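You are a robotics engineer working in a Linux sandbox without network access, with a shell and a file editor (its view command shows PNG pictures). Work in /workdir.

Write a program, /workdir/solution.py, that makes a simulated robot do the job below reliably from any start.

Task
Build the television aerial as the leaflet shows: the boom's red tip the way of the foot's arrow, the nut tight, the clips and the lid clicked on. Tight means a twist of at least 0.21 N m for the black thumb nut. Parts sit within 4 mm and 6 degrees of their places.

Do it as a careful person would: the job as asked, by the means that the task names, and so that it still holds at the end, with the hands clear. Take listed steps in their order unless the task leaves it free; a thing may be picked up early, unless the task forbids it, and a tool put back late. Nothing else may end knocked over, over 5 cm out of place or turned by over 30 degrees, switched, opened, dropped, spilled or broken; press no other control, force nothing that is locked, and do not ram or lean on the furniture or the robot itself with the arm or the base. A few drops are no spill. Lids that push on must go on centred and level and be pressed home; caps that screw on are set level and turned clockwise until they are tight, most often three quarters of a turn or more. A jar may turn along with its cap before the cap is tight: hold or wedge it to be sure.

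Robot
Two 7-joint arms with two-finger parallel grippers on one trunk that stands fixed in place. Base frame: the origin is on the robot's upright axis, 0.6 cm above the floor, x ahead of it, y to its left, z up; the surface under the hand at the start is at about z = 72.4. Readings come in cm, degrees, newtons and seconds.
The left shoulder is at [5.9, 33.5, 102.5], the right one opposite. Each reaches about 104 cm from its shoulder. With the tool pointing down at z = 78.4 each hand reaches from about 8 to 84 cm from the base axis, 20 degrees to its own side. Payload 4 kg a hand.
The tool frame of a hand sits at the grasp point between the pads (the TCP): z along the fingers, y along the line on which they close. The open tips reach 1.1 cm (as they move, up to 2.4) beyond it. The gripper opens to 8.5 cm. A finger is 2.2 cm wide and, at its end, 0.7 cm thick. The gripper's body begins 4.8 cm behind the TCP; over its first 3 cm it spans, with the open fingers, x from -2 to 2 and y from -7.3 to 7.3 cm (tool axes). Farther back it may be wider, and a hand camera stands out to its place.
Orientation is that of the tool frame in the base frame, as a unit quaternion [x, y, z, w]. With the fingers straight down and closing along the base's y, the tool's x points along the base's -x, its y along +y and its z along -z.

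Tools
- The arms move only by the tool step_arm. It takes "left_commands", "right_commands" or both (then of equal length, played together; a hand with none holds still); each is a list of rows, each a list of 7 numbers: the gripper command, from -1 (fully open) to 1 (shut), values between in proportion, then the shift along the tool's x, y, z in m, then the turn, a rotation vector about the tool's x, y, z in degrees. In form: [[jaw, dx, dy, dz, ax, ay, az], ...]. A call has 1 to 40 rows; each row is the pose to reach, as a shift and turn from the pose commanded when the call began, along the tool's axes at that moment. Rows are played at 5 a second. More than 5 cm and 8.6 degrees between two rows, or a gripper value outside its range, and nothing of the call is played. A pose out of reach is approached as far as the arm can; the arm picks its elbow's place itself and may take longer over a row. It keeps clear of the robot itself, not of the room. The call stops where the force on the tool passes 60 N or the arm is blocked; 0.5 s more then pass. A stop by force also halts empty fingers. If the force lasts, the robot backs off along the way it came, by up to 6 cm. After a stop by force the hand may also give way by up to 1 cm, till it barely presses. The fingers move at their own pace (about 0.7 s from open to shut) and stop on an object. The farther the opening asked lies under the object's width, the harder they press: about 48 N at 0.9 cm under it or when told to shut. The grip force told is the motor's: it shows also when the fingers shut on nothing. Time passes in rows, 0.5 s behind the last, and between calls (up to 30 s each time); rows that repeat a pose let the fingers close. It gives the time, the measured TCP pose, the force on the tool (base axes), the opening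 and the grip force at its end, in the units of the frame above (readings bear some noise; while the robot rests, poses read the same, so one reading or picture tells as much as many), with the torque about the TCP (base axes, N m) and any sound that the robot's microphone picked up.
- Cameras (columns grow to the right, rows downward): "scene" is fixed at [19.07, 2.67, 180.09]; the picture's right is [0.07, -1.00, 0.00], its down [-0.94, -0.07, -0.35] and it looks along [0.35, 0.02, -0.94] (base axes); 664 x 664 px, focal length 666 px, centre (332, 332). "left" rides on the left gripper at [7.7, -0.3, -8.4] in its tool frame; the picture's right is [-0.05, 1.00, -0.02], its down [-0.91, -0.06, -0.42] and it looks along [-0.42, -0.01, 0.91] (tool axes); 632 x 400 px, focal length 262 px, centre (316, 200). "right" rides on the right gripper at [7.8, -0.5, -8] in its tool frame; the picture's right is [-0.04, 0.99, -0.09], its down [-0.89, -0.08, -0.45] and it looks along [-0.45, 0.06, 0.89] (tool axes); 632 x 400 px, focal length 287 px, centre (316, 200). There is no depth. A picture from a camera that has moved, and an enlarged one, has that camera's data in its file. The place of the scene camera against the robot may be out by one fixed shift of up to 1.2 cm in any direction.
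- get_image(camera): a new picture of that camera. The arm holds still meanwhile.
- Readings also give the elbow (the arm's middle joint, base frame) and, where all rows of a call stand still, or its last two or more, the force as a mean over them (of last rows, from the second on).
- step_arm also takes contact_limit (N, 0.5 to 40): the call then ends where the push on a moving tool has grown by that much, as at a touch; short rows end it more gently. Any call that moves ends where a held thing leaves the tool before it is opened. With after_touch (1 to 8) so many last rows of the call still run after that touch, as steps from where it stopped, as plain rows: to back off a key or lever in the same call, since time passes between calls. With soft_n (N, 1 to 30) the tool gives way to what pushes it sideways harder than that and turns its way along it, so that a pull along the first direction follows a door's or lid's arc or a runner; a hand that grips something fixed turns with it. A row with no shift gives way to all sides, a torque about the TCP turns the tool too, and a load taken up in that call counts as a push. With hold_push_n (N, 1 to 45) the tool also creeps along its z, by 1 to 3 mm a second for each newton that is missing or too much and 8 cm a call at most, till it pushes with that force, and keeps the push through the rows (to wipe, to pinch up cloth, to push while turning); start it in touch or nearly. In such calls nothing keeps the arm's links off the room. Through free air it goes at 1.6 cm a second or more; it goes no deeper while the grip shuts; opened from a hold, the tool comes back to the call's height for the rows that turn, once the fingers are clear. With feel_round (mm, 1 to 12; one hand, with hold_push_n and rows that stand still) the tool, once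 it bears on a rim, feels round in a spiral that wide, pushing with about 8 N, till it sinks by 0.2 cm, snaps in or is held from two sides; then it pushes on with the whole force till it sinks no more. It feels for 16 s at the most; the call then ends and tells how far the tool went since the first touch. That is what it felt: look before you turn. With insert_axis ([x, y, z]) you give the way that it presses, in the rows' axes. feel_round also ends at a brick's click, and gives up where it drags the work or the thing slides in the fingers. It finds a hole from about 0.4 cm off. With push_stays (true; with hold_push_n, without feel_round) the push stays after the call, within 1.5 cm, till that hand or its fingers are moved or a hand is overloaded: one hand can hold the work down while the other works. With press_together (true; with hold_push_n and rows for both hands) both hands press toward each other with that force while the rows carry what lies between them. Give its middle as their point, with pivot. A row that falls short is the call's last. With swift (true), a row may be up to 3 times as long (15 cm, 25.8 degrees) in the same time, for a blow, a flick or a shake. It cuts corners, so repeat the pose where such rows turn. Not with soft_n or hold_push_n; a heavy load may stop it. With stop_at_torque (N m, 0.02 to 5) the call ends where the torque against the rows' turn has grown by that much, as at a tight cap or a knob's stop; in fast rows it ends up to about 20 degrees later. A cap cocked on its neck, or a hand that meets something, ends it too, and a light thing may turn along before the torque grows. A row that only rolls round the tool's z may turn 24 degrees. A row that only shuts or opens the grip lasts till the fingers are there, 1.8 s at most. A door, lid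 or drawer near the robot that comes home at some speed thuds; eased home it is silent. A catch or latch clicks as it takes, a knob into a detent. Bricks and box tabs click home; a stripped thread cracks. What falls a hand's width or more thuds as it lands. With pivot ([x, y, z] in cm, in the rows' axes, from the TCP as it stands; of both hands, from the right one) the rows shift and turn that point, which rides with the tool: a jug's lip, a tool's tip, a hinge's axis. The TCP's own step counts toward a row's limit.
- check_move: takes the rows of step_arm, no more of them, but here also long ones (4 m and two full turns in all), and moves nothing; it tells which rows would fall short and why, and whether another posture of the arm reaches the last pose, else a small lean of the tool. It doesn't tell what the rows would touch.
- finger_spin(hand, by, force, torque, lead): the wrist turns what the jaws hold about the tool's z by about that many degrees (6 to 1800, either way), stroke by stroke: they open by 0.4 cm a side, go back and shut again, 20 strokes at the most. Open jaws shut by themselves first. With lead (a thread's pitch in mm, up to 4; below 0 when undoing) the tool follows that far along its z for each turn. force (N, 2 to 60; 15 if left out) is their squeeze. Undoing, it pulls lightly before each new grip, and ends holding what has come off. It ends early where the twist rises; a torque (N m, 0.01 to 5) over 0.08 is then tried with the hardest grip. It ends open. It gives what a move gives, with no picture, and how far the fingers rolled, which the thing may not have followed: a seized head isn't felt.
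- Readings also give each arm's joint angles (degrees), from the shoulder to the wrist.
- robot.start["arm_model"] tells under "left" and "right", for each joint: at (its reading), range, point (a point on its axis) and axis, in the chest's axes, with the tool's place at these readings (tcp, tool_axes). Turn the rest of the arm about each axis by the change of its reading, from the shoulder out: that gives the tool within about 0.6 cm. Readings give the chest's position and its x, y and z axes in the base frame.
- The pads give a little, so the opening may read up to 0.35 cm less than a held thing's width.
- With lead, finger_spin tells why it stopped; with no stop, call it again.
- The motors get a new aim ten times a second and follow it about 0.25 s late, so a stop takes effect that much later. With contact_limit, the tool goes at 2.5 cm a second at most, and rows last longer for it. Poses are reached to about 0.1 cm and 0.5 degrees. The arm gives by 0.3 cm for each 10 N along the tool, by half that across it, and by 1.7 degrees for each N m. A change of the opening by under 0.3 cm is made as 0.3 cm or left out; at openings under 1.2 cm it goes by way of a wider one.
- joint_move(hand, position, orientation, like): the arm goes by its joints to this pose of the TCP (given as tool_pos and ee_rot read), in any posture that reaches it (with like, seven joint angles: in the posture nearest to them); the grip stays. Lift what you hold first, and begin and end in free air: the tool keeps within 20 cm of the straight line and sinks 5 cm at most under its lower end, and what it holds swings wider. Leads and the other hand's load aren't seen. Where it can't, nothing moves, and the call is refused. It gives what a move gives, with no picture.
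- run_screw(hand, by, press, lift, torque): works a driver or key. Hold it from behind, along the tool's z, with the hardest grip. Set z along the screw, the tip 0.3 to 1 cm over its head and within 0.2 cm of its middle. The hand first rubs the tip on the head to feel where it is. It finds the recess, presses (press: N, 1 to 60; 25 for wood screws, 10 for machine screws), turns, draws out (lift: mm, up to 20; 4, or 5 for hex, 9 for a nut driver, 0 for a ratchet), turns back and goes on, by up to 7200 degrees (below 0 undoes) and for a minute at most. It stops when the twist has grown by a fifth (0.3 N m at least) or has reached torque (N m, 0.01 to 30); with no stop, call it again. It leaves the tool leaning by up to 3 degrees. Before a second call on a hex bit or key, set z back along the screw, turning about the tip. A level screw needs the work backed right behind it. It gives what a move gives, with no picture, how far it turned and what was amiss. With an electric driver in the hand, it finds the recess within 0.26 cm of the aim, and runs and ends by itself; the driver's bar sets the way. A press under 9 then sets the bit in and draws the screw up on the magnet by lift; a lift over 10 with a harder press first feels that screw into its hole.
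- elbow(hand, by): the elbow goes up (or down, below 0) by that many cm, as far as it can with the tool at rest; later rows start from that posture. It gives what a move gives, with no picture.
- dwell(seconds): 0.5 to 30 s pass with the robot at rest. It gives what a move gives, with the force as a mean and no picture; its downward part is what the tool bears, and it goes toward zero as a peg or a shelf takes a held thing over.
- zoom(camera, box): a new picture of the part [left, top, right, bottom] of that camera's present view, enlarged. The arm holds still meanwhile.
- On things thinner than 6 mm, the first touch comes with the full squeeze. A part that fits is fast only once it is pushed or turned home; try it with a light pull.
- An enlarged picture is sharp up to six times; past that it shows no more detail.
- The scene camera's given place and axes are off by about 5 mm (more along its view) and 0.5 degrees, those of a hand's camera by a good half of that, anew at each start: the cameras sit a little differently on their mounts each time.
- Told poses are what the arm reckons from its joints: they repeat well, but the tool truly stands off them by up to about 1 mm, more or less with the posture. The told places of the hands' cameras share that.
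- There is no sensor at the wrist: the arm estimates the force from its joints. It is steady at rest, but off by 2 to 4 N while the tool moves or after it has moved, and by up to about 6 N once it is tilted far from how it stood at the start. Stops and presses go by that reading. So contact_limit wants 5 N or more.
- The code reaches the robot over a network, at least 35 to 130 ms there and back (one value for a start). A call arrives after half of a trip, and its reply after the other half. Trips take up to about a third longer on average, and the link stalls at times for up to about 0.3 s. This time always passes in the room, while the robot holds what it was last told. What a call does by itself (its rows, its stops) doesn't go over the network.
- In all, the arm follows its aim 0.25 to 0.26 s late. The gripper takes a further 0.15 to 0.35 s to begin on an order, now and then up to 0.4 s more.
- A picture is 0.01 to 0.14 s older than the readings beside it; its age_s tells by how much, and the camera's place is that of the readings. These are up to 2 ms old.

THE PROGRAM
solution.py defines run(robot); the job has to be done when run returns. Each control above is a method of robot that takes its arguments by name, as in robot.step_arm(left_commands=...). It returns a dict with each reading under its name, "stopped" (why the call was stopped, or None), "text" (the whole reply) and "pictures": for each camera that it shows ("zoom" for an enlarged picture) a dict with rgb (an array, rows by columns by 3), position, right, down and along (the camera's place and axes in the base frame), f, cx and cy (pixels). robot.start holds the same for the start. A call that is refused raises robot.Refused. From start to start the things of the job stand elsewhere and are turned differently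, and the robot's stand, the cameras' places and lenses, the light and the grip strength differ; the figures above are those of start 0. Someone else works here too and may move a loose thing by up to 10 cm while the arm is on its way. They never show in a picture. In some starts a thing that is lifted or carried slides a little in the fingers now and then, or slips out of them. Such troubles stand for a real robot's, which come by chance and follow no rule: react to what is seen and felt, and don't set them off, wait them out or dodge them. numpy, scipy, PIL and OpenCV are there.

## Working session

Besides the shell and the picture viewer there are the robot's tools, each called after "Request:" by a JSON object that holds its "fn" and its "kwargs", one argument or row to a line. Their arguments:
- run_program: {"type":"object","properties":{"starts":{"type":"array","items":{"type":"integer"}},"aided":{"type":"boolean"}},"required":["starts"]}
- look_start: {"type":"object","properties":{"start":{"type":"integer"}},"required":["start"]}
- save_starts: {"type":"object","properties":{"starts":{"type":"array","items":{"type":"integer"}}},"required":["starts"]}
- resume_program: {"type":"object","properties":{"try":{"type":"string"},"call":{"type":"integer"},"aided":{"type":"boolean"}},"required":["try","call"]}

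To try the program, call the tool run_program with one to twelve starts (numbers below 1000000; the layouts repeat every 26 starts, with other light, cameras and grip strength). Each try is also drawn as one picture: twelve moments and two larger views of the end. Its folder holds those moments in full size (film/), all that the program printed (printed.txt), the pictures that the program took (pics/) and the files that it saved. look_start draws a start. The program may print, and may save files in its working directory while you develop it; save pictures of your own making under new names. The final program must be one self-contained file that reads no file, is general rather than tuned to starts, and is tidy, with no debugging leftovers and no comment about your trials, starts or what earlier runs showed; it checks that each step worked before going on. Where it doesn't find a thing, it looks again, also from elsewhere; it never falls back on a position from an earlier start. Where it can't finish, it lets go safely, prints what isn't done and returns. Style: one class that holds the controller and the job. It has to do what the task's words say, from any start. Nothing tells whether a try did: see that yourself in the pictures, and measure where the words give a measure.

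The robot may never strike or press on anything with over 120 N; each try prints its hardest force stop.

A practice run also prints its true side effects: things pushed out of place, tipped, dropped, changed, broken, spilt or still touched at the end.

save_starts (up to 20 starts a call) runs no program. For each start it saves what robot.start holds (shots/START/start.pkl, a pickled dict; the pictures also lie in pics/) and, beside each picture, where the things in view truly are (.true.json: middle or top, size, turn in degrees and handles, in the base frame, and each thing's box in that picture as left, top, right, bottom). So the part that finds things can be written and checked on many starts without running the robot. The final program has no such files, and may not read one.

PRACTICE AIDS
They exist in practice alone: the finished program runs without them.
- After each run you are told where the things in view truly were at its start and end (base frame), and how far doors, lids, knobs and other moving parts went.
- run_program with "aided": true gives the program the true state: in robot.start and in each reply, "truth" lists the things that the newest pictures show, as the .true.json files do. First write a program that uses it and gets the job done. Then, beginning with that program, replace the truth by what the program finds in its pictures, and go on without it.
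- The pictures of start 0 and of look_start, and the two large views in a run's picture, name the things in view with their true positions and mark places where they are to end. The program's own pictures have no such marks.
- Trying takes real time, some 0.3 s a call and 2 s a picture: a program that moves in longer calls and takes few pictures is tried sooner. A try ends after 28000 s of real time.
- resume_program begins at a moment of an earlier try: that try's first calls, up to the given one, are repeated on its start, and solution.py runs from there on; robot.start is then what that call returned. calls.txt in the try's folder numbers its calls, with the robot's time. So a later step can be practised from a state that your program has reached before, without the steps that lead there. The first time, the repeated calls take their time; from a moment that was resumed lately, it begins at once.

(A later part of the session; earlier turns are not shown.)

```bash
cd /workdir && sed -n 431,860p src/40_job.py
```

```text
        self.back_off(hand)

    def set_down(self, hand):
        """Puts the held part down at a free place."""
        self.park(OTHER[hand])
        goal = self.free_place(hand) @ self.held[hand].grip
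        self.travel(hand, shift(z=2.5) @ goal)
        self.feel(hand, shift(z=-0.15) @ goal)
        self.let_go(hand)

    def free_place(self, hand):
        """A pose for the held part on the board or the mat, clear of the others and easy to reach."""
        part, (depth, length) = self.held[hand], self.board.half
        hanging = tool_pose(np.zeros(3), yaw_and_lean(self.pose(hand))[0]) @ inv(part.grip)
        flat = placed(inv(self.board.pose) @ levelled(hanging), np.zeros(3))
        flat = shift(z=-carry(flat, part.model.points)[:, 2].min()) @ flat
        yaws = [0, *(np.arange(0, 360, 45) - heading(flat[:3, np.abs(flat[2, :3]).argmin()]))]
        spots = np.array([shift(x, y, -BOARD_THICKNESS * (x < -depth)) @ turn(z=yaw) @ flat for yaw in yaws
                          for x in np.arange(1.25 - depth - MAT_DEPTH, depth, 1.25) for y in np.arange(-36, 37, 3)])
        poses = self.board.pose @ spots
        change = np.linalg.norm((poses - part.pose) / [3, 3, 3, 25], axis=(1, 2))
        from_site = np.abs(carry(inv(self.site), poses[:, :3, 3])[:, 1])
        costs = (effort(self.arms[hand], poses @ part.grip, 75) + np.abs(change - 0.2 * self.setbacks)
                 + np.maximum(22 - from_site, 0) / 5 * (part.kind != "boom"))
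        others = self.obstacles(part) + self.reserved + [self.building_room(11)] * (part.kind != "boom")
        best, least = None, np.inf
        for index in feasible(costs):
            if costs[index] >= least:
                break
            x, y, _ = carry(spots[index], part.model.points).T
            on_mat = 1 - depth - MAT_DEPTH < x.min() and x.max() < -depth - 2.5
            if np.abs(y).max() < length - 1 and (on_mat or np.abs(x).max() < depth - 0.5):
                room = clearance([body(part.model, poses[index])], others, 3.5)
                total = costs[index] + 0.3 * (3.5 - room) ** 2
                if (room > 0.5 and total < least
                        and self.room_for(part, shift(z=0.8) @ poses[index], part.grip, part.width + 1.5) > 0.5):
                    best, least = poses[index], total
        if best is None:
            raise RuntimeError(f"no free place for the {part.kind}")
        return best

    def building_room(self, half_width):
        return body(make_model([box(23, half_width, (0, 12))], scale=self.scale, pitch=1.0), self.site)

    def move_aside(self, part, depth=0):
        self.uncover(part, depth)
        self.set_down(self.pick_up(part, partial(self.plan_grip, part)))

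    def uncover(self, part, depth=0):
        """Moves away what lies over a part, and then its nearest neighbours till the fingers have room."""
        loose = self.known(part, self.part("foot"), *self.built())
        rising = [body(part.model, shift(z=z) @ part.pose) for z in np.arange(0.6, 3.1, 0.4)]
        for other in sorted(loose, key=lambda other: clearance(rising, [other], 4)):
            room = clearance(rising, [other], 4)
            if depth < 2 and (room < -0.25 or room < 4 and self.plan_grip(part) is None):
                self.move_aside(other, depth + 1)

    def carry_foot(self, *stops):
        """Carries the heavy foot, with what is built on it, just above the table through the poses to the last one."""
        foot = self.part("foot")
        handle = self.part("nut") if self.part("nut").built else foot
        arrivals = stops[-1] @ inv(foot.pose) @ handle.pose @ grips(handle.kind, self.scale).poses
        hand = self.take(handle, partial(self.plan_grip, handle, lambda hand: effort(self.arms[hand], arrivals)))
        grip, level = inv(foot.pose) @ handle.pose @ handle.grip, foot.pose[2, 3] + 0.4
        for _ in range(4):
            if foot.pose[2, 3] < level - 0.1:
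                self.lift(hand, 0.8)
        tools = [self.pose(hand), *(shift(z=level - stop[2, 3]) @ stop @ grip for stop in stops)]
        self.follow(hand, [pose for a, b in zip(tools, tools[1:]) for pose in sweep(self.arms[hand], a, b)], 1.2)
        self.feel(hand, shift(z=-1.0) @ stops[-1] @ grip, 8.0, 0.25)
        self.let_go(hand)
        foot.built = True
        self.move_aerial(stops[-1] @ inv(foot.pose))
        self.jaws(hand, WIDE_OPEN)
        saddle = self.seat_of(STEPS[0])[:3, 3]
        self.refit_aerial(self.close_views(hand, saddle, 14), saddle)

    def draw_aerial_from(self, part):
        """Sets the aerial aside, so that a part that has fallen under it lies open."""
        home, others = self.part("foot").pose, self.known(*self.built()) + [self.room]
        column = [body(part.model, shift(z=z) @ part.pose) for z in (0, 5)]

        def aerial_at(way):
            return [body(one.model, home @ shift(*way) @ inv(home) @ one.pose) for one in self.built()]

        ways = np.array(list(itertools.product(range(-30, 31, 4), (-5, 0, 5))))
        merits = np.array([clearance(column, aerial_at(way), 7.0) - 0.05 * np.abs(way).sum() for way in ways])
        for way in ways[feasible(np.where(merits > 1, -merits, np.inf))]:
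            if all(clearance(aerial_at(u * way), others, 0.3) > u - 0.8 for u in np.linspace(0.2, 1, 5)):
                return self.carry_foot(home @ shift(*way))
        raise RuntimeError(f"the {part.kind} is out of reach")

    # ------------------------------------------------------------ bringing a part to its seat

    def seat_of(self, step):
        return self.part(step.base).pose @ shift(*np.multiply(step.seat, self.scale))

    def seat_effort(self, kind, seat, hand, grip):
        return np.array([effort(self.arms[hand], seat @ same @ grip, 3.0 if kind == "nut" else 33.0)
                         for same in alike(kind)])

    def seat_for(self, part, seat, hand, grip, width):
        """Of the ways round in which a part fits its seat, the best for this grip, or None."""
        lifted = shift(z=0.4 if part.kind == "balun" else 0.1)
        least = (-0.1 if hand in self.held else 0.05) - 0.05 * self.setbacks
        for index in feasible(self.seat_effort(part.kind, seat, hand, grip)):
            pose = seat @ alike(part.kind)[index]
            if width > FIRM and self.room_for(part, pose @ lifted, grip, width + 0.4) > least:
                return pose
        return None

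    def meeting_for(self, part, seat, giver, grip, width):
        """Where and by which grip the other hand can take the part over to seat it: (pose, index), or None."""
        taker, ways = OTHER[giver], grips(part.kind, self.scale)
        points, offers = [carry(self.part("foot").pose, (-3, -17, height)) for height in (11, 14, 17, 21, 25)], []
        for index in np.flatnonzero((ways.widths > FIRM) & (ways.poses[:, 2, 2] < -0.999)):
            poses = meetings(grip, ways.poses[index], SIDE_OF[giver], points)
            costs = (effort(self.arms[giver], poses @ grip, 105) + poses[:, 2, 3] / 3
                     + effort(self.arms[taker], poses @ ways.poses[index], 105) + 3 * ways.costs[index])
            offers.append((costs.min(), index, poses[feasible(costs)]))
        giving = [body(hand_model(round(width + play, 1)), grip) for play in (0, 1.8)]
        for _, index, poses in sorted(offers, key=lambda offer: offer[0]):
            taking = [body(hand_model(round(min(ways.widths[index] + play, WIDE_OPEN), 1)),
                           ways.poses[index] @ shift(z=-back))
                      for play, back in ((0, 0), (1.6, 0), (1.6, 2), (WIDE_OPEN, STAND_OFF))]
            if (clearance(taking, giving, 0.2) >= 0.2
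                    and self.seat_for(part, seat, taker, ways.poses[index], ways.widths[index]) is not None):
                for pose in poses:
                    group = [body(one.model, pose @ one.pose) for one in giving + taking] + [body(part.model, pose)]
                    if clearance(group, self.obstacles(part) + [self.board, self.floor()], 2.0) >= 2.0:
                        return pose, index
        return None

    def plan_fetch(self, part, seat):
        """A grip with which a part can be seated, or be handed over if it doesn't lie upright."""
        ways = grips(part.kind, self.scale)
        if tilt(part.pose) > 45:
            at_clip = np.abs((ways.poses @ [0, 0, 1.8, 1])[:, 1]) < 3.9 * self.scale * (part.kind in ROD_LENGTH)
            return self.plan_grip(part, lambda hand: np.where(at_clip, np.inf, 1 - SIDE_OF[hand] * ways.poses[:, 2, 1]),
                                  partial(self.meeting_for, part, seat))
        return self.plan_grip(part, lambda hand: self.seat_effort(part.kind, seat, hand, ways.poses).min(0),
                              partial(self.seat_for, part, seat))

    def hand_over(self, giver, seat):
        """The other hand takes the held part from its top; gives that hand."""
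        part, taker = self.held[giver], OTHER[giver]
        meeting, ways = self.meeting_for(part, seat, giver, part.grip, part.width), grips(part.kind, self.scale)
        if meeting is None:
            raise RuntimeError(f"the {part.kind} can't be handed over as it is held")
        pose, index = meeting
        self.travel(giver, pose @ part.grip)
        self.jaws(taker, WIDE_OPEN)
        self.travel(taker, part.pose @ ways.poses[index] @ shift(z=-STAND_OFF))
        self.refit_held(giver, self.close_views(taker, carry(part.pose, part.model.middle), 10), 0.2)
        self.close_on(taker, part, index, ways.widths[index] + 1.6)
        self.held[taker] = self.held.pop(giver)
        self.jaws(giver, self.width(giver) + 1.8)
        self.back_off(giver)
        self.park(giver)
        return taker

    def fetch(self, kind, seat):
        """Gets a part of this kind into a hand that can seat it; gives the hand."""
        spare = [part for part in self.parts if part.kind == kind and not part.built]
        if not any(part.known for part in spare):
            self.hunt(spare[0])
        spare = sorted((part for part in spare if part.known), key=lambda part: apart(part.pose, seat))
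        part = next((part for part in spare if self.plan_fetch(part, seat)), spare[0])
        self.uncover(part)
        if self.plan_fetch(part, seat) is None:
            if self.setbacks > 1 and clearance([part], [self.building_room(11)]) < 0 and self.plan_grip(part) is None:
                self.draw_aerial_from(part)
            self.move_aside(part)
            self.place_foot()
        hand = self.pick_up(part, partial(self.plan_fetch, part, seat))
        return self.hand_over(hand, seat) if tilt(part.pose) > 45 else hand

    def look_at_seat(self, hand, step):
        """Fresh views of the step's seat, with which the aerial's pose is corrected."""
        point = carry(self.seat_of(step), (0, 0, step.entry + 1))
        views = self.close_views(hand, point, 9)
        if hand in self.held:
            self.refit_held(hand, views)
        self.refit_aerial(views, point)
        self.refit(self.part(step.base), views, 0.08, 0.7)
        return views

    def aim(self, hand, step):
        """The tool's pose with the held part in its seat."""
        part, seat = self.held[hand], self.seat_of(step)
        pose = min((seat @ same for same in alike(part.kind)), key=lambda pose: np.abs(pose - part.pose).sum())
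        if apart(part.pose, seat) > 8 or tilt(inv(pose) @ part.pose) > (3 if part.kind == "nut" else 12):
            pose = self.seat_for(part, seat, hand, part.grip, part.width)
        if pose is None:
            raise RuntimeError(f"the {part.kind} can't be seated as it is held")
        return pose @ part.grip

    def lower_into(self, hand, step):
        """Lowers the held part into its seat, by eye and then by feel."""
        entry, proud = step.entry * self.scale, {"nut": 0.85, "balun": 0.75, "boom": 0.3}.get(step.kind, 0.35)
        for attempt in range(4):
            self.travel(hand, shift(z=entry + 1.8) @ self.aim(hand, step))
            self.look_at_seat(hand, step)
            goal = self.aim(hand, step)
            self.follow(hand, [shift(z=entry + 0.6) @ goal], 1.5)
            self.feel(hand, shift(z=-0.35) @ goal, 7.0, 0.2)
            left = self.pose(hand)[2, 3] - goal[2, 3]
            if left > proud and attempt and step.kind in ("boom", "nut"):
                self.play(hand, np.zeros((5, 6)), hold_push_n=9, feel_round=3)
                left = self.pose(hand)[2, 3] - goal[2, 3]
            if left < proud or self.clicks > self.held[hand].clicks:
                return
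            self.lift(hand, entry + 1.8 - left)
        raise RuntimeError(f"the {step.kind} doesn't go into its seat")

    def seat(self, hand, step):
        """Seats the held part. If it slips out just over the seat, that is where it is looked for first."""
        part = self.held[hand]
        part.clicks, part.presses = self.clicks, 0
        try:
            self.lower_into(hand, step)
        finally:
            if not part.known and apart(part.pose, self.seat_of(step)) < 5:
                part.pose, part.known = self.seat_of(step) @ shift(z=0.3), True

    def sits(self, part, step, proud=0.9):
        off, angle = misfit(part.kind, part.pose, self.seat_of(step))
        return np.linalg.norm(off[:2]) < 0.4 and abs(off[2]) < proud and angle < 6

    def check_seated(self, hand, part, step, proud):
        self.jaws(hand, WIDE_OPEN)
        views = self.look_at_seat(hand, step)
        part.pose = self.seat_of(step)
        if not self.refit(part, views, 0.2, 3.0):
            self.lose(part, "isn't in its seat")
        if not self.sits(part, step, proud):
            raise RuntimeError(f"the {part.kind} doesn't sit right")

    # ------------------------------------------------------------ making parts fast

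    def over_boom(self, hand, x, z, yaws=(90, -90), lean=0.0):
        """The easiest tool pose over the boom with the shut fingertips at x and z."""
        spot = self.part("boom").pose @ shift(x * self.scale, 0, z * self.scale) @ turn(y=lean)
        tools = np.array([spot @ turn(z=yaw) @ turn(x=180) @ shift(z=-tip_reach(0)) for yaw in yaws])
        return tools[effort(self.arms[hand], tools).argmin()]

    def top_of(self, part):
        """Where a seated part's top is along the boom and above it, and the hand on that side."""
        boom = self.part("boom").pose
        x, _, z = carry(inv(boom) @ part.pose, (0, 0, PRESS_HEIGHT.get(part.kind, 2.98) * self.scale)) / self.scale
        return x, z, "left" if x * boom[1, 0] > 0 else "right"

    def touch(self, hand, tool):
        """Sets the shut fingertips down at the pose; gives the force that was read in free air."""
        self.jaws(hand, 0.0)
        self.travel(hand, tool @ shift(z=-2.5))
        self.follow(hand, [tool @ shift(z=-1.0)], 1.5)
        free = self.push(hand)
        self.feel(hand, tool @ shift(z=0.5), 6.0, 0.2)
        return free

    def bear_on(self, hand, free, force, clicks=np.inf):
        """Pushes down, step by step, up to the force or till there have been more clicks than these."""
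        for _ in range(12):
            lacking = force - (self.push(hand) - free)
            if lacking < 2 or self.clicks > clicks:
                break
            self.follow(hand, [shift(z=-min(0.4, lacking / 30)) @ self.pose(hand)], 0.2)

    def press(self, part):
        """Presses a seated part till it clicks, the other hand keeping the aerial from tipping; gives the hand."""
        x, z, hand = self.top_of(part)
        helper, far_out = OTHER[hand], abs(x) > 10
        part.presses += 1
        self.park(helper)
        if far_out:
            rest = self.top_of(self.part("lid"))[:2] if x > 0 else (11.0, 1.5)
            self.bear_on(helper, self.touch(helper, self.over_boom(helper, *rest)), 14.0)
        self.bear_on(hand, self.touch(hand, self.over_boom(hand, x, z)), 42.0 + 5 * part.presses, part.clicks)
        self.back_off(hand, STAND_OFF + 1)
        if far_out:
            self.back_off(helper)
        return hand

    def tighten(self, hand):
        """Runs the held nut down the stud while the other hand holds the boom; tells whether it got tight."""
        nut, helper = self.held.pop(hand), OTHER[hand]
        end = SIDE_OF[helper] * np.sign(self.part("boom").pose[1, 0])
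        hold = self.over_boom(helper, 17.0 * end, 0.1, [90 - 90 * end], 25 * end)
        self.jaws(helper, 4.0)
        self.travel(helper, hold @ shift(z=-4))
        self.feel(helper, hold)
        self.jaws(helper, 0.0)
        stops = 0
        for _ in range(7):
            reason = str(self.call("finger_spin", hand=hand, by=1800, lead=1.0, torque=NUT_TORQUE)["stopped"])
            self.opening[hand] = self.width(hand)
            stops = stops + 1 if "torque asked for" in reason else 0
            if stops == 2 or "nothing" in reason:
                break
        self.jaws(hand, nut.width + 1.6)
        self.jaws(helper, 4.0)
        self.back_off(helper)
        self.back_off(hand)
        return stops > 0

    # ------------------------------------------------------------ the steps

    def place_foot(self):
        """Brings the foot to the middle of the mat, where both hands reach all of the aerial."""
        foot = self.part("foot")
        if not foot.known:
            self.hunt(foot)
        (along, across, height), angle = misfit("foot", foot.pose, self.site)
        if foot.built and np.hypot(along, across) < 3 and angle < 10:
            return
        share = min(1.0, 9.0 / max(abs(across), 1.0))
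        turned = self.site @ shift(along * share, across * share, height)
        drawn = placed(foot.pose, turned[:3, 3])
        self.reserved = [body(foot.model, pose) for u in np.linspace(0.1, 1, 10) for pose in (
            foot.pose + u * (drawn - foot.pose), turned @ turn(z=180 * u), turned + u * (self.site - turned))]
        in_way = [part for part in self.known(foot, *self.built())
                  if clearance([part], self.reserved) < min(0.8, clearance([part], [foot]) - 0.2)
                  or part.kind != "boom" and clearance([part], [self.building_room(8)]) < 0]
        for part in sorted(in_way, key=lambda part: part.pose[0, 3]):
            self.move_aside(part)
        self.carry_foot(drawn, turned, self.site)
        self.reserved = []

    def bring(self, step):
        """Gets a hand to the step's seat with the part in it, whether that is there already or not."""
        seat = self.seat_of(step)
        for part in self.known(*self.built()):
            if part.kind == step.kind and part.presses < 2 and self.sits(part, step):
                part.clicks = min(part.clicks, self.clicks)
                if part.kind == "nut":
                    return self.take(part, partial(self.plan_fetch, part, seat)), part
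                x, z, hand = self.top_of(part)
                self.park(OTHER[hand])
                self.travel(hand, self.over_boom(hand, x, z + STAND_OFF))
                return hand, part
        hand = self.fetch(step.kind, seat)
        self.seat(hand, step)
        return hand, self.held[hand]

    def install(self, step):
        """Does one step of the leaflet, or what is left of it, and checks it."""
        self.place_foot()
        hand, part = self.bring(step)
        if part.kind == "nut":
            fast = self.tighten(hand)
        else:
            if hand in self.held:
                self.let_go(hand, 0.7)
            if part.kind not in ("boom", "balun") and self.clicks == part.clicks:
                self.check_seated(hand, part, step, 0.7)
                hand = self.press(part)
            fast = part.kind in ("boom", "balun") or self.clicks > part.clicks
        self.check_seated(hand, part, step, 0.4)
        if not fast:
            raise RuntimeError(f"the {part.kind} isn't fast")
        part.built = True

    def withdraw(self):
        """Draws the hands back from the work; the heavy foot is let down where it is."""
        for hand in sorted(SIDE_OF, key=lambda hand: hand in self.held):
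            if hand not in self.held:
                if self.pose(hand)[2, 3] < ROUGH_LEVEL + 27:
                    if self.width(hand) > self.opening[hand] + 0.3:
                        self.jaws(hand, self.width(hand) + 1.0)
                    self.back_off(hand, 5.0)
            elif self.held[hand].kind == "foot" or self.held[hand].built:
                self.feel(hand, shift(z=-3.0) @ self.pose(hand), 8.0)
                self.let_go(hand)
            else:
                self.lift(hand, 3.0)

    def recover(self):
        """Frees the hands after a setback, and looks for whatever has fallen or been moved."""
        self.withdraw()
        if self.aerial_moved:
            self.hunt_aerial()
        for hand in list(self.held):
            self.set_down(hand)
        for part in self.parts:
            if not part.known and part.pose is not None:
                self.hunt(part)

    def persist(self, action, *arguments):
        """Tries an action till it works; tells whether it did."""
        for self.setbacks in range(TRIES):
            try:
                if self.setbacks:
                    self.recover()
                action(*arguments)
                return True
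            except Exception as setback:
                print(f"setback: {setback}")
        return False

    def leave(self, hand):
        """Lays down what the hand may still hold, right where it is, and takes the hand away."""
        if hand in self.held:
            self.feel(hand, shift(z=-30.0) @ self.pose(hand), 6.0, 0.5)
            self.let_go(hand)
        self.park(hand)

    def build(self):
        """Goes through the job in the leaflet's order, and stops at a step that can't be done."""
        jobs = [*[(self.calibrate, hand) for hand in SIDE_OF], (self.take_stock,), (self.place_foot,),
                *[(self.install, step) for step in STEPS]]
        if all(self.persist(*job) for job in jobs):
            print("the aerial is built")
        else:
            print("not done:", ", ".join(step.kind for step in STEPS[max(len(self.built()) - 1, 0):]))
            with suppress(Exception):
                self.recover()
        for hand in SIDE_OF:
            with suppress(Exception):
                self.leave(hand)


def run(robot):
    AerialBuilder(robot).build()
```

```bash
cd /workdir && cat src/10_geom.py src/15_parts.py
```

```text
"""Builds the television aerial of the leaflet with two arms.

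The parts are found by fitting solid models to the edges in the hand cameras' pictures.
Lengths are in cm, angles in degrees, forces in N; a pose is a 4 x 4 matrix in the base frame.
"""
import itertools
from collections import namedtuple
from contextlib import suppress
from functools import lru_cache, partial
from types import SimpleNamespace

import cv2
import numpy as np
from scipy import ndimage
from scipy.spatial.transform import Rotation, Slerp

# ---------------------------------------------------------------- poses

UP = np.array([0.0, 0.0, 1.0])


def unit(v):
    return v / np.maximum(np.linalg.norm(v, axis=-1, keepdims=True), 1e-9)


def wrap(angle):
    return (angle + 180.0) % 360.0 - 180.0


def shift(x=0.0, y=0.0, z=0.0):
    pose = np.eye(4)
    pose[:3, 3] = x, y, z
    return pose


def turn(x=0.0, y=0.0, z=0.0):
    """The pose of a rotation vector."""
    pose = np.eye(4)
    pose[:3, :3] = cv2.Rodrigues(np.radians([x, y, z]))[0]
    return pose


def turn_of(pose):
    return np.degrees(Rotation.from_matrix(pose[:3, :3]).as_rotvec())


def placed(pose, point):
    """The same orientation at another point."""
    return shift(*(point - pose[:3, 3])) @ pose


def carry(pose, points):
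    return np.asarray(points, float) @ pose[:3, :3].T + pose[:3, 3]


def heading(v):
    return np.degrees(np.arctan2(v[1], v[0]))


def tilt(pose):
    return np.degrees(np.arccos(np.clip(pose[2, 2], -1, 1)))


def levelled(pose):
    """The pose with its steepest axis set upright."""
    axis = pose[:3, np.abs(pose[2, :3]).argmax()]
    across = np.cross(axis * np.sign(axis[2]), UP)
    return placed(turn(*unit(across) * np.degrees(np.arcsin(np.linalg.norm(across)))) @ pose, pose[:3, 3])


def apart(a, b):
    return np.linalg.norm(a[:3, 3] - b[:3, 3])


def tool_pose(point, yaw, lean=(0.0, 0.0)):
    """A downward tool: its x has the heading yaw, then the fingers lean toward +x and +y."""
    return shift(*point) @ turn(lean[1], -lean[0]) @ turn(z=yaw) @ turn(x=180)


def yaw_and_lean(pose):
    lean = unit(pose[:2, 2]) * (180.0 - tilt(pose))
    return heading((turn(-lean[1], lean[0]) @ pose)[:3, 0]), lean


inv = np.linalg.inv

# ---------------------------------------------------------------- solid models


def box(x, y, z):
    """A block; each extent is (from, to) or a half width."""
    span = np.array([(-e, e) if np.isscalar(e) else sorted(e) for e in (x, y, z)], float)
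    return shift(*span.mean(1)), np.diff(span)[:, 0] / 2, False


def tube(a, b, radius):
    a, b = np.array(a, float), np.array(b, float)
    axis = unit(b - a)
    pose = shift(*(a + b) / 2) @ turn(z=heading(axis)) @ turn(y=np.degrees(np.arccos(axis[2])))
    return pose, np.array([radius, radius, np.linalg.norm(b - a) / 2]), True


def ring(x, y, z, radius):
    corners = int(np.clip(radius * 26, 10, 36))
    angles = np.linspace(0, 2 * np.pi, corners + 1)
    radius = radius / np.cos(np.pi / corners)
    return [(x + radius * np.cos(a), y + radius * np.sin(a), z) for a in angles]


def in_solids(model, points):
    """The points in each solid's own axes, as [axis, solid, point]."""
    offsets = np.reshape(points, (-1, 3)).T - model.frames[:, :3, 3:]
    return (model.frames[:, :3, :3].swapaxes(1, 2) @ offsets).swapaxes(0, 1)


def distance(model, points):
    """Signed distance from the model's surface to each point."""
    local, halves, tubes = in_solids(model, points), model.halves.T[..., None], model.tubes
    out = np.abs(local) - halves
    out[0, tubes] = np.linalg.norm(local[:2, tubes], axis=0) - halves[0, tubes]
    out[1, tubes] = -1e3
    return (np.linalg.norm(np.maximum(out, 0), axis=0) + np.minimum(out.max(0), 0)).min(0)


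def hidden(model, points, eye, grow=-0.02):
    """Which points the model hides from the eye."""
    size = model.halves.T[..., None] + grow
    start = in_solids(model, points) / size
    ray = in_solids(model, eye) / size - start + 1e-9
    low, high = (-1 - start) / ray, (1 - start) / ray
    near = np.maximum(np.minimum(low, high).max(0), 0)
    far = np.minimum(np.maximum(low, high).min(0), 1)
    start, ray = start[:2], ray[:2]
    closest = np.clip(-(start * ray).sum(0) / (ray * ray).sum(0), near, far)
    within = np.linalg.norm(start + closest * ray, axis=0) < 1
    return ((near < far) & (within | ~model.tubes[:, None])).any(0)


def make_model(solids, lines=(), scale=1.0, pitch=0.3):
    """Solids, with points along their edges, their outlines and the lines drawn on them."""
    frames = np.reshape([solid[0] for solid in solids], (-1, 4, 4))
    halves = np.reshape([solid[1] for solid in solids], (-1, 3))
    model = SimpleNamespace(frames=frames, halves=halves, tubes=np.array([solid[2] for solid in solids], bool))
    rows = []

    def sample(a, b, radius=0.0):
        length = np.linalg.norm(b - a)
        count = max(1, round(length / (pitch * max(1.0, length / 3) ** 0.6)))
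        points = a + np.outer((np.arange(count) + 0.5) / count, b - a)
        return np.c_[points, np.tile([*unit(b - a), radius], (count, 1))]

    lines = [np.array(line, float) for line in lines]
    for pose, half, is_tube in solids:
        if is_tube:
            ends = carry(pose, [-half[2] * UP, half[2] * UP])
            rows += [sample(*ends, half[0]), sample(*ends, -half[0])]
            for z in (-half[2], half[2]):
                rim = ring(0, 0, z, half[0])
                if distance(model, carry(pose, np.multiply(rim, [0.7, 0.7, 1.03]))).min() > 0:
                    lines.append(carry(pose, rim))
            continue
        for axis, u, v in itertools.product(range(3), (-1, 1), (-1, 1)):
            edge = sample(*carry(pose, half * np.roll([[-1, u, v], [1, u, v]], axis, 1)))
            probes = np.roll([[0, -u, v], [0, u, v], [0, u, -v]], axis, 1) @ pose[:3, :3].T
            filled = sum(distance(model, edge[:, :3] + 0.01 * p) < 0 for p in probes)
            rows.append(edge[filled % 2 == 0])
    rows += [sample(a, b) for line in lines for a, b in zip(line, line[1:])]
    rows = np.vstack(rows)
    model.points, model.tangents, model.radii = rows[:, :3] * scale, rows[:, 3:6], rows[:, 6] * scale
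    model.low, model.high = model.points.min(0), model.points.max(0)
    model.middle = (model.low + model.high) / 2
    frames[:, :3, 3] *= scale
    halves *= scale
    return model


def joined(things, frame):
    """One model of several placed ones, in the given frame."""
    models, poses = [thing.model for thing in things], [inv(frame) @ thing.pose for thing in things]
    return SimpleNamespace(
        frames=np.vstack([pose @ model.frames for model, pose in zip(models, poses)]),
        points=np.vstack([carry(pose, model.points) for model, pose in zip(models, poses)]),
        tangents=np.vstack([model.tangents @ pose[:3, :3].T for model, pose in zip(models, poses)]),
        **{name: np.concatenate([vars(model)[name] for model in models]) for name in ("halves", "tubes", "radii")})


def body(model, pose):
    return SimpleNamespace(model=model, pose=pose)


def clearance(bodies, others, far=3.0):
    """Least distance, from -0.5 up to far, between two groups of placed models; below zero where they overlap."""
    least = far
    for pair in sorted(itertools.product(bodies, others), key=lambda pair: apart(pair[0].pose, pair[1].pose)):
        for solid, probe in (pair, pair[::-1]):
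            points, reach = carry(inv(solid.pose) @ probe.pose, probe.model.points), max(least, 0) + 1.5
            near = ((points > solid.model.low - reach) & (points < solid.model.high + reach)).all(1)
            if near.any():
                least = min(least, (distance(solid.model, points[near]) - thickness(probe.model)[near]).min())
            if least < -0.5:
                return -0.5
    return least


def thickness(model):
    """Wires are probed by their axes, stout cylinders by their rims."""
    return np.where(np.abs(model.radii) < 0.5, np.abs(model.radii), 0.0)


def depth_in(bodies, points):
    """How deep the deepest of the points lies in one of the placed models."""
    return -min((distance(one.model, carry(inv(one.pose), points)).min() for one in bodies), default=0.0)


# ---------------------------------------------------------------- the kit, at its nominal size
# Each part's frame has its origin on the underside, x along the boom and z up.

ROD_LENGTH = {"reflector": 24.0, "blue": 14.0, "yellow": 12.5, "orange": 11.0}
RIBS = {"dipole": (-12.8,), "reflector": (-18.5,), "blue": (-7.6, -3.4), "yellow": (4.4, 8.8),
        "orange": (13.2, 17.6)}
PRESS_HEIGHT = {"dipole": 1.93, "lid": 1.35}
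SIDES = (-1, 1)


@lru_cache(maxsize=None)
def part_model(kind, scale):
    solids = [box(0.79, (side * 0.82, side * 1.18), (0, 1.0)) for side in SIDES]
    lines = []
    if kind in ROD_LENGTH:
        solids += [box(0.79, 1.18, (1.0, 2.98))]
        solids += [tube((0, side * 1.18, 2.35), (0, side * ROD_LENGTH[kind] / 2, 2.35), 0.34) for side in SIDES]
    elif kind == "dipole":
        solids += [box(0.79, 1.18, (1.0, 1.7)), box(2.0, 2.3, (1.7, 1.93))]
        bend = [(1.2 * np.cos(a), 9.0 + 1.2 * np.sin(a)) for a in np.linspace(0, np.pi, 5)]
        for side in SIDES:
            wire = [(x, side * y, 2.5) for x, y in [(1.2, 2.3), *bend, (-1.2, 2.3)]]
            solids += [tube(a, b, 0.29) for a, b in zip(wire, wire[1:])]
            solids += [box((side * 1.77, side * 2.0), 2.3, (1.93, 3.3)),
                       box(1.77, (side * 2.07, side * 2.3), (1.93, 3.3))]
    elif kind == "foot":
        solids = [box(8.44, 5.44, (0, 1.2)), tube((0, 0, 1.2), (0, 0, 5.0), 1.2), box(1.59, 1.21, (5.0, 5.5)),
                  tube((0, 0, 5.5), (0, 0, 7.75), 0.31)]
        for side in SIDES:
            solids += [box(1.59, (side * 0.95, side * 1.21), (5.5, 6.4)),
                       box(1.59, (side * 0.79, side * 0.95), (5.5, 6.1))]
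        lines = [[(4.33, 1.1, 1.2), (7.03, 0, 1.2), (4.33, -1.1, 1.2), (4.33, 1.1, 1.2)], ring(0, 0, 8.1, 0.21)]
    elif kind == "boom":
        solids = [box((-20.0, 19.4), 0.74, (0, 1.5)), box((19.4, 20.6), 0.78, (-0.03, 1.53))]
        lines = [ring(0, 0, z, 0.36) for z in (0, 1.5)]
        for x in itertools.chain(*RIBS.values()):
            solids += [box((x - 0.21, x + 0.21), 0.61, (1.5, 1.6))]
            lines += [[(x, -0.61, 1.9), (x, 0.61, 1.9)]]
    elif kind == "nut":
        solids = [tube((0, 0, 0.6), (0, 0, 1.8), 1.4), tube((0, 0, 0), (0, 0, 0.6), 0.85)]
        lines = [ring(0, 0, z, 0.31) for z in (0, 1.8)]
    elif kind == "lid":
        solids = [box(2.27, 2.57, (0, 1.35))]
        lines = [[(2.06 * u, 2.36 * v, 0) for u, v in ((1, 1), (1, -1), (-1, -1), (-1, 1), (1, 1))]]
    else:
        solids = [box(1.58, 1.88, (0, 0.16)), box(0.62, 0.7, (0.16, 1.48))]
        lines = [ring(1.1 * u, 1.4 * v, 0.16, 0.28) for u in SIDES for v in SIDES]
        lines += [[(-0.62, y + side * 0.05, 1.56), (0.62, y + side * 0.05, 1.56)]
                  for y in (-0.35, 0, 0.35) for side in SIDES]
    return make_model(solids, lines, scale)


def tip_reach(opening):
    """How far the fingertips stand out beyond the TCP."""
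    return np.sqrt(5.63 ** 2 - (opening / 2 - 0.6) ** 2) - 3.19


@lru_cache(maxsize=None)
def pad_model(opening):
    """Those edges of the finger pads that the hand's camera sees."""
    tip, lines = tip_reach(opening), []
    root, corner = tip - 3.75, tip - 0.45
    for side in SIDES:
        inner, lining, outer = (side * (opening / 2 + depth) for depth in (0, 0.15, 0.657))
        lines += [[(1.1, lining, corner), (1.1, lining, root), (1.1, outer, root), (1.1, outer, corner)],
                  [(0.97, inner, tip - 0.173), (0.97, outer, tip - 0.173)],
                  [(0.6, inner, tip), (-0.6, inner, tip)], [(-1.1, inner, corner), (-1.1, inner, root)]]
    return make_model([], lines, pitch=0.1)


@lru_cache(maxsize=None)
def hand_model(opening, whole=True):
    """The gripper; whole, also its camera and the wrist."""
    half, tip = opening / 2, tip_reach(opening)
    solids = [box(1.95, 6.3 + half / 4, (-9.5, -4.8)), box(3.8, 4.3, (-16, -7.5))]
    for side in SIDES:
        solids += [box(1.1, (side * half, side * (half + 0.7)), (tip - 3.75, tip)),
                   box(0.75, (side * half, side * (half + 1.35)), (tip - 3.75, tip - 0.65)),
                   box(1.95, (side * half, side * (half + 3.3)), (-4.8, tip - 3.75))]
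    if whole:
        solids += [box((3.8, 11.0), 2.5, (-13, -7.3)), box((3.8, 7.2), 4.6, (-17.5, -13)),
                   box((-6.5, -3.8), 2.0, (-13.5, -9)), box(4.0, 4.0, (-26, -16)), box(5.0, 5.0, (-36, -26))]
    return make_model(solids, pitch=0.5)
```

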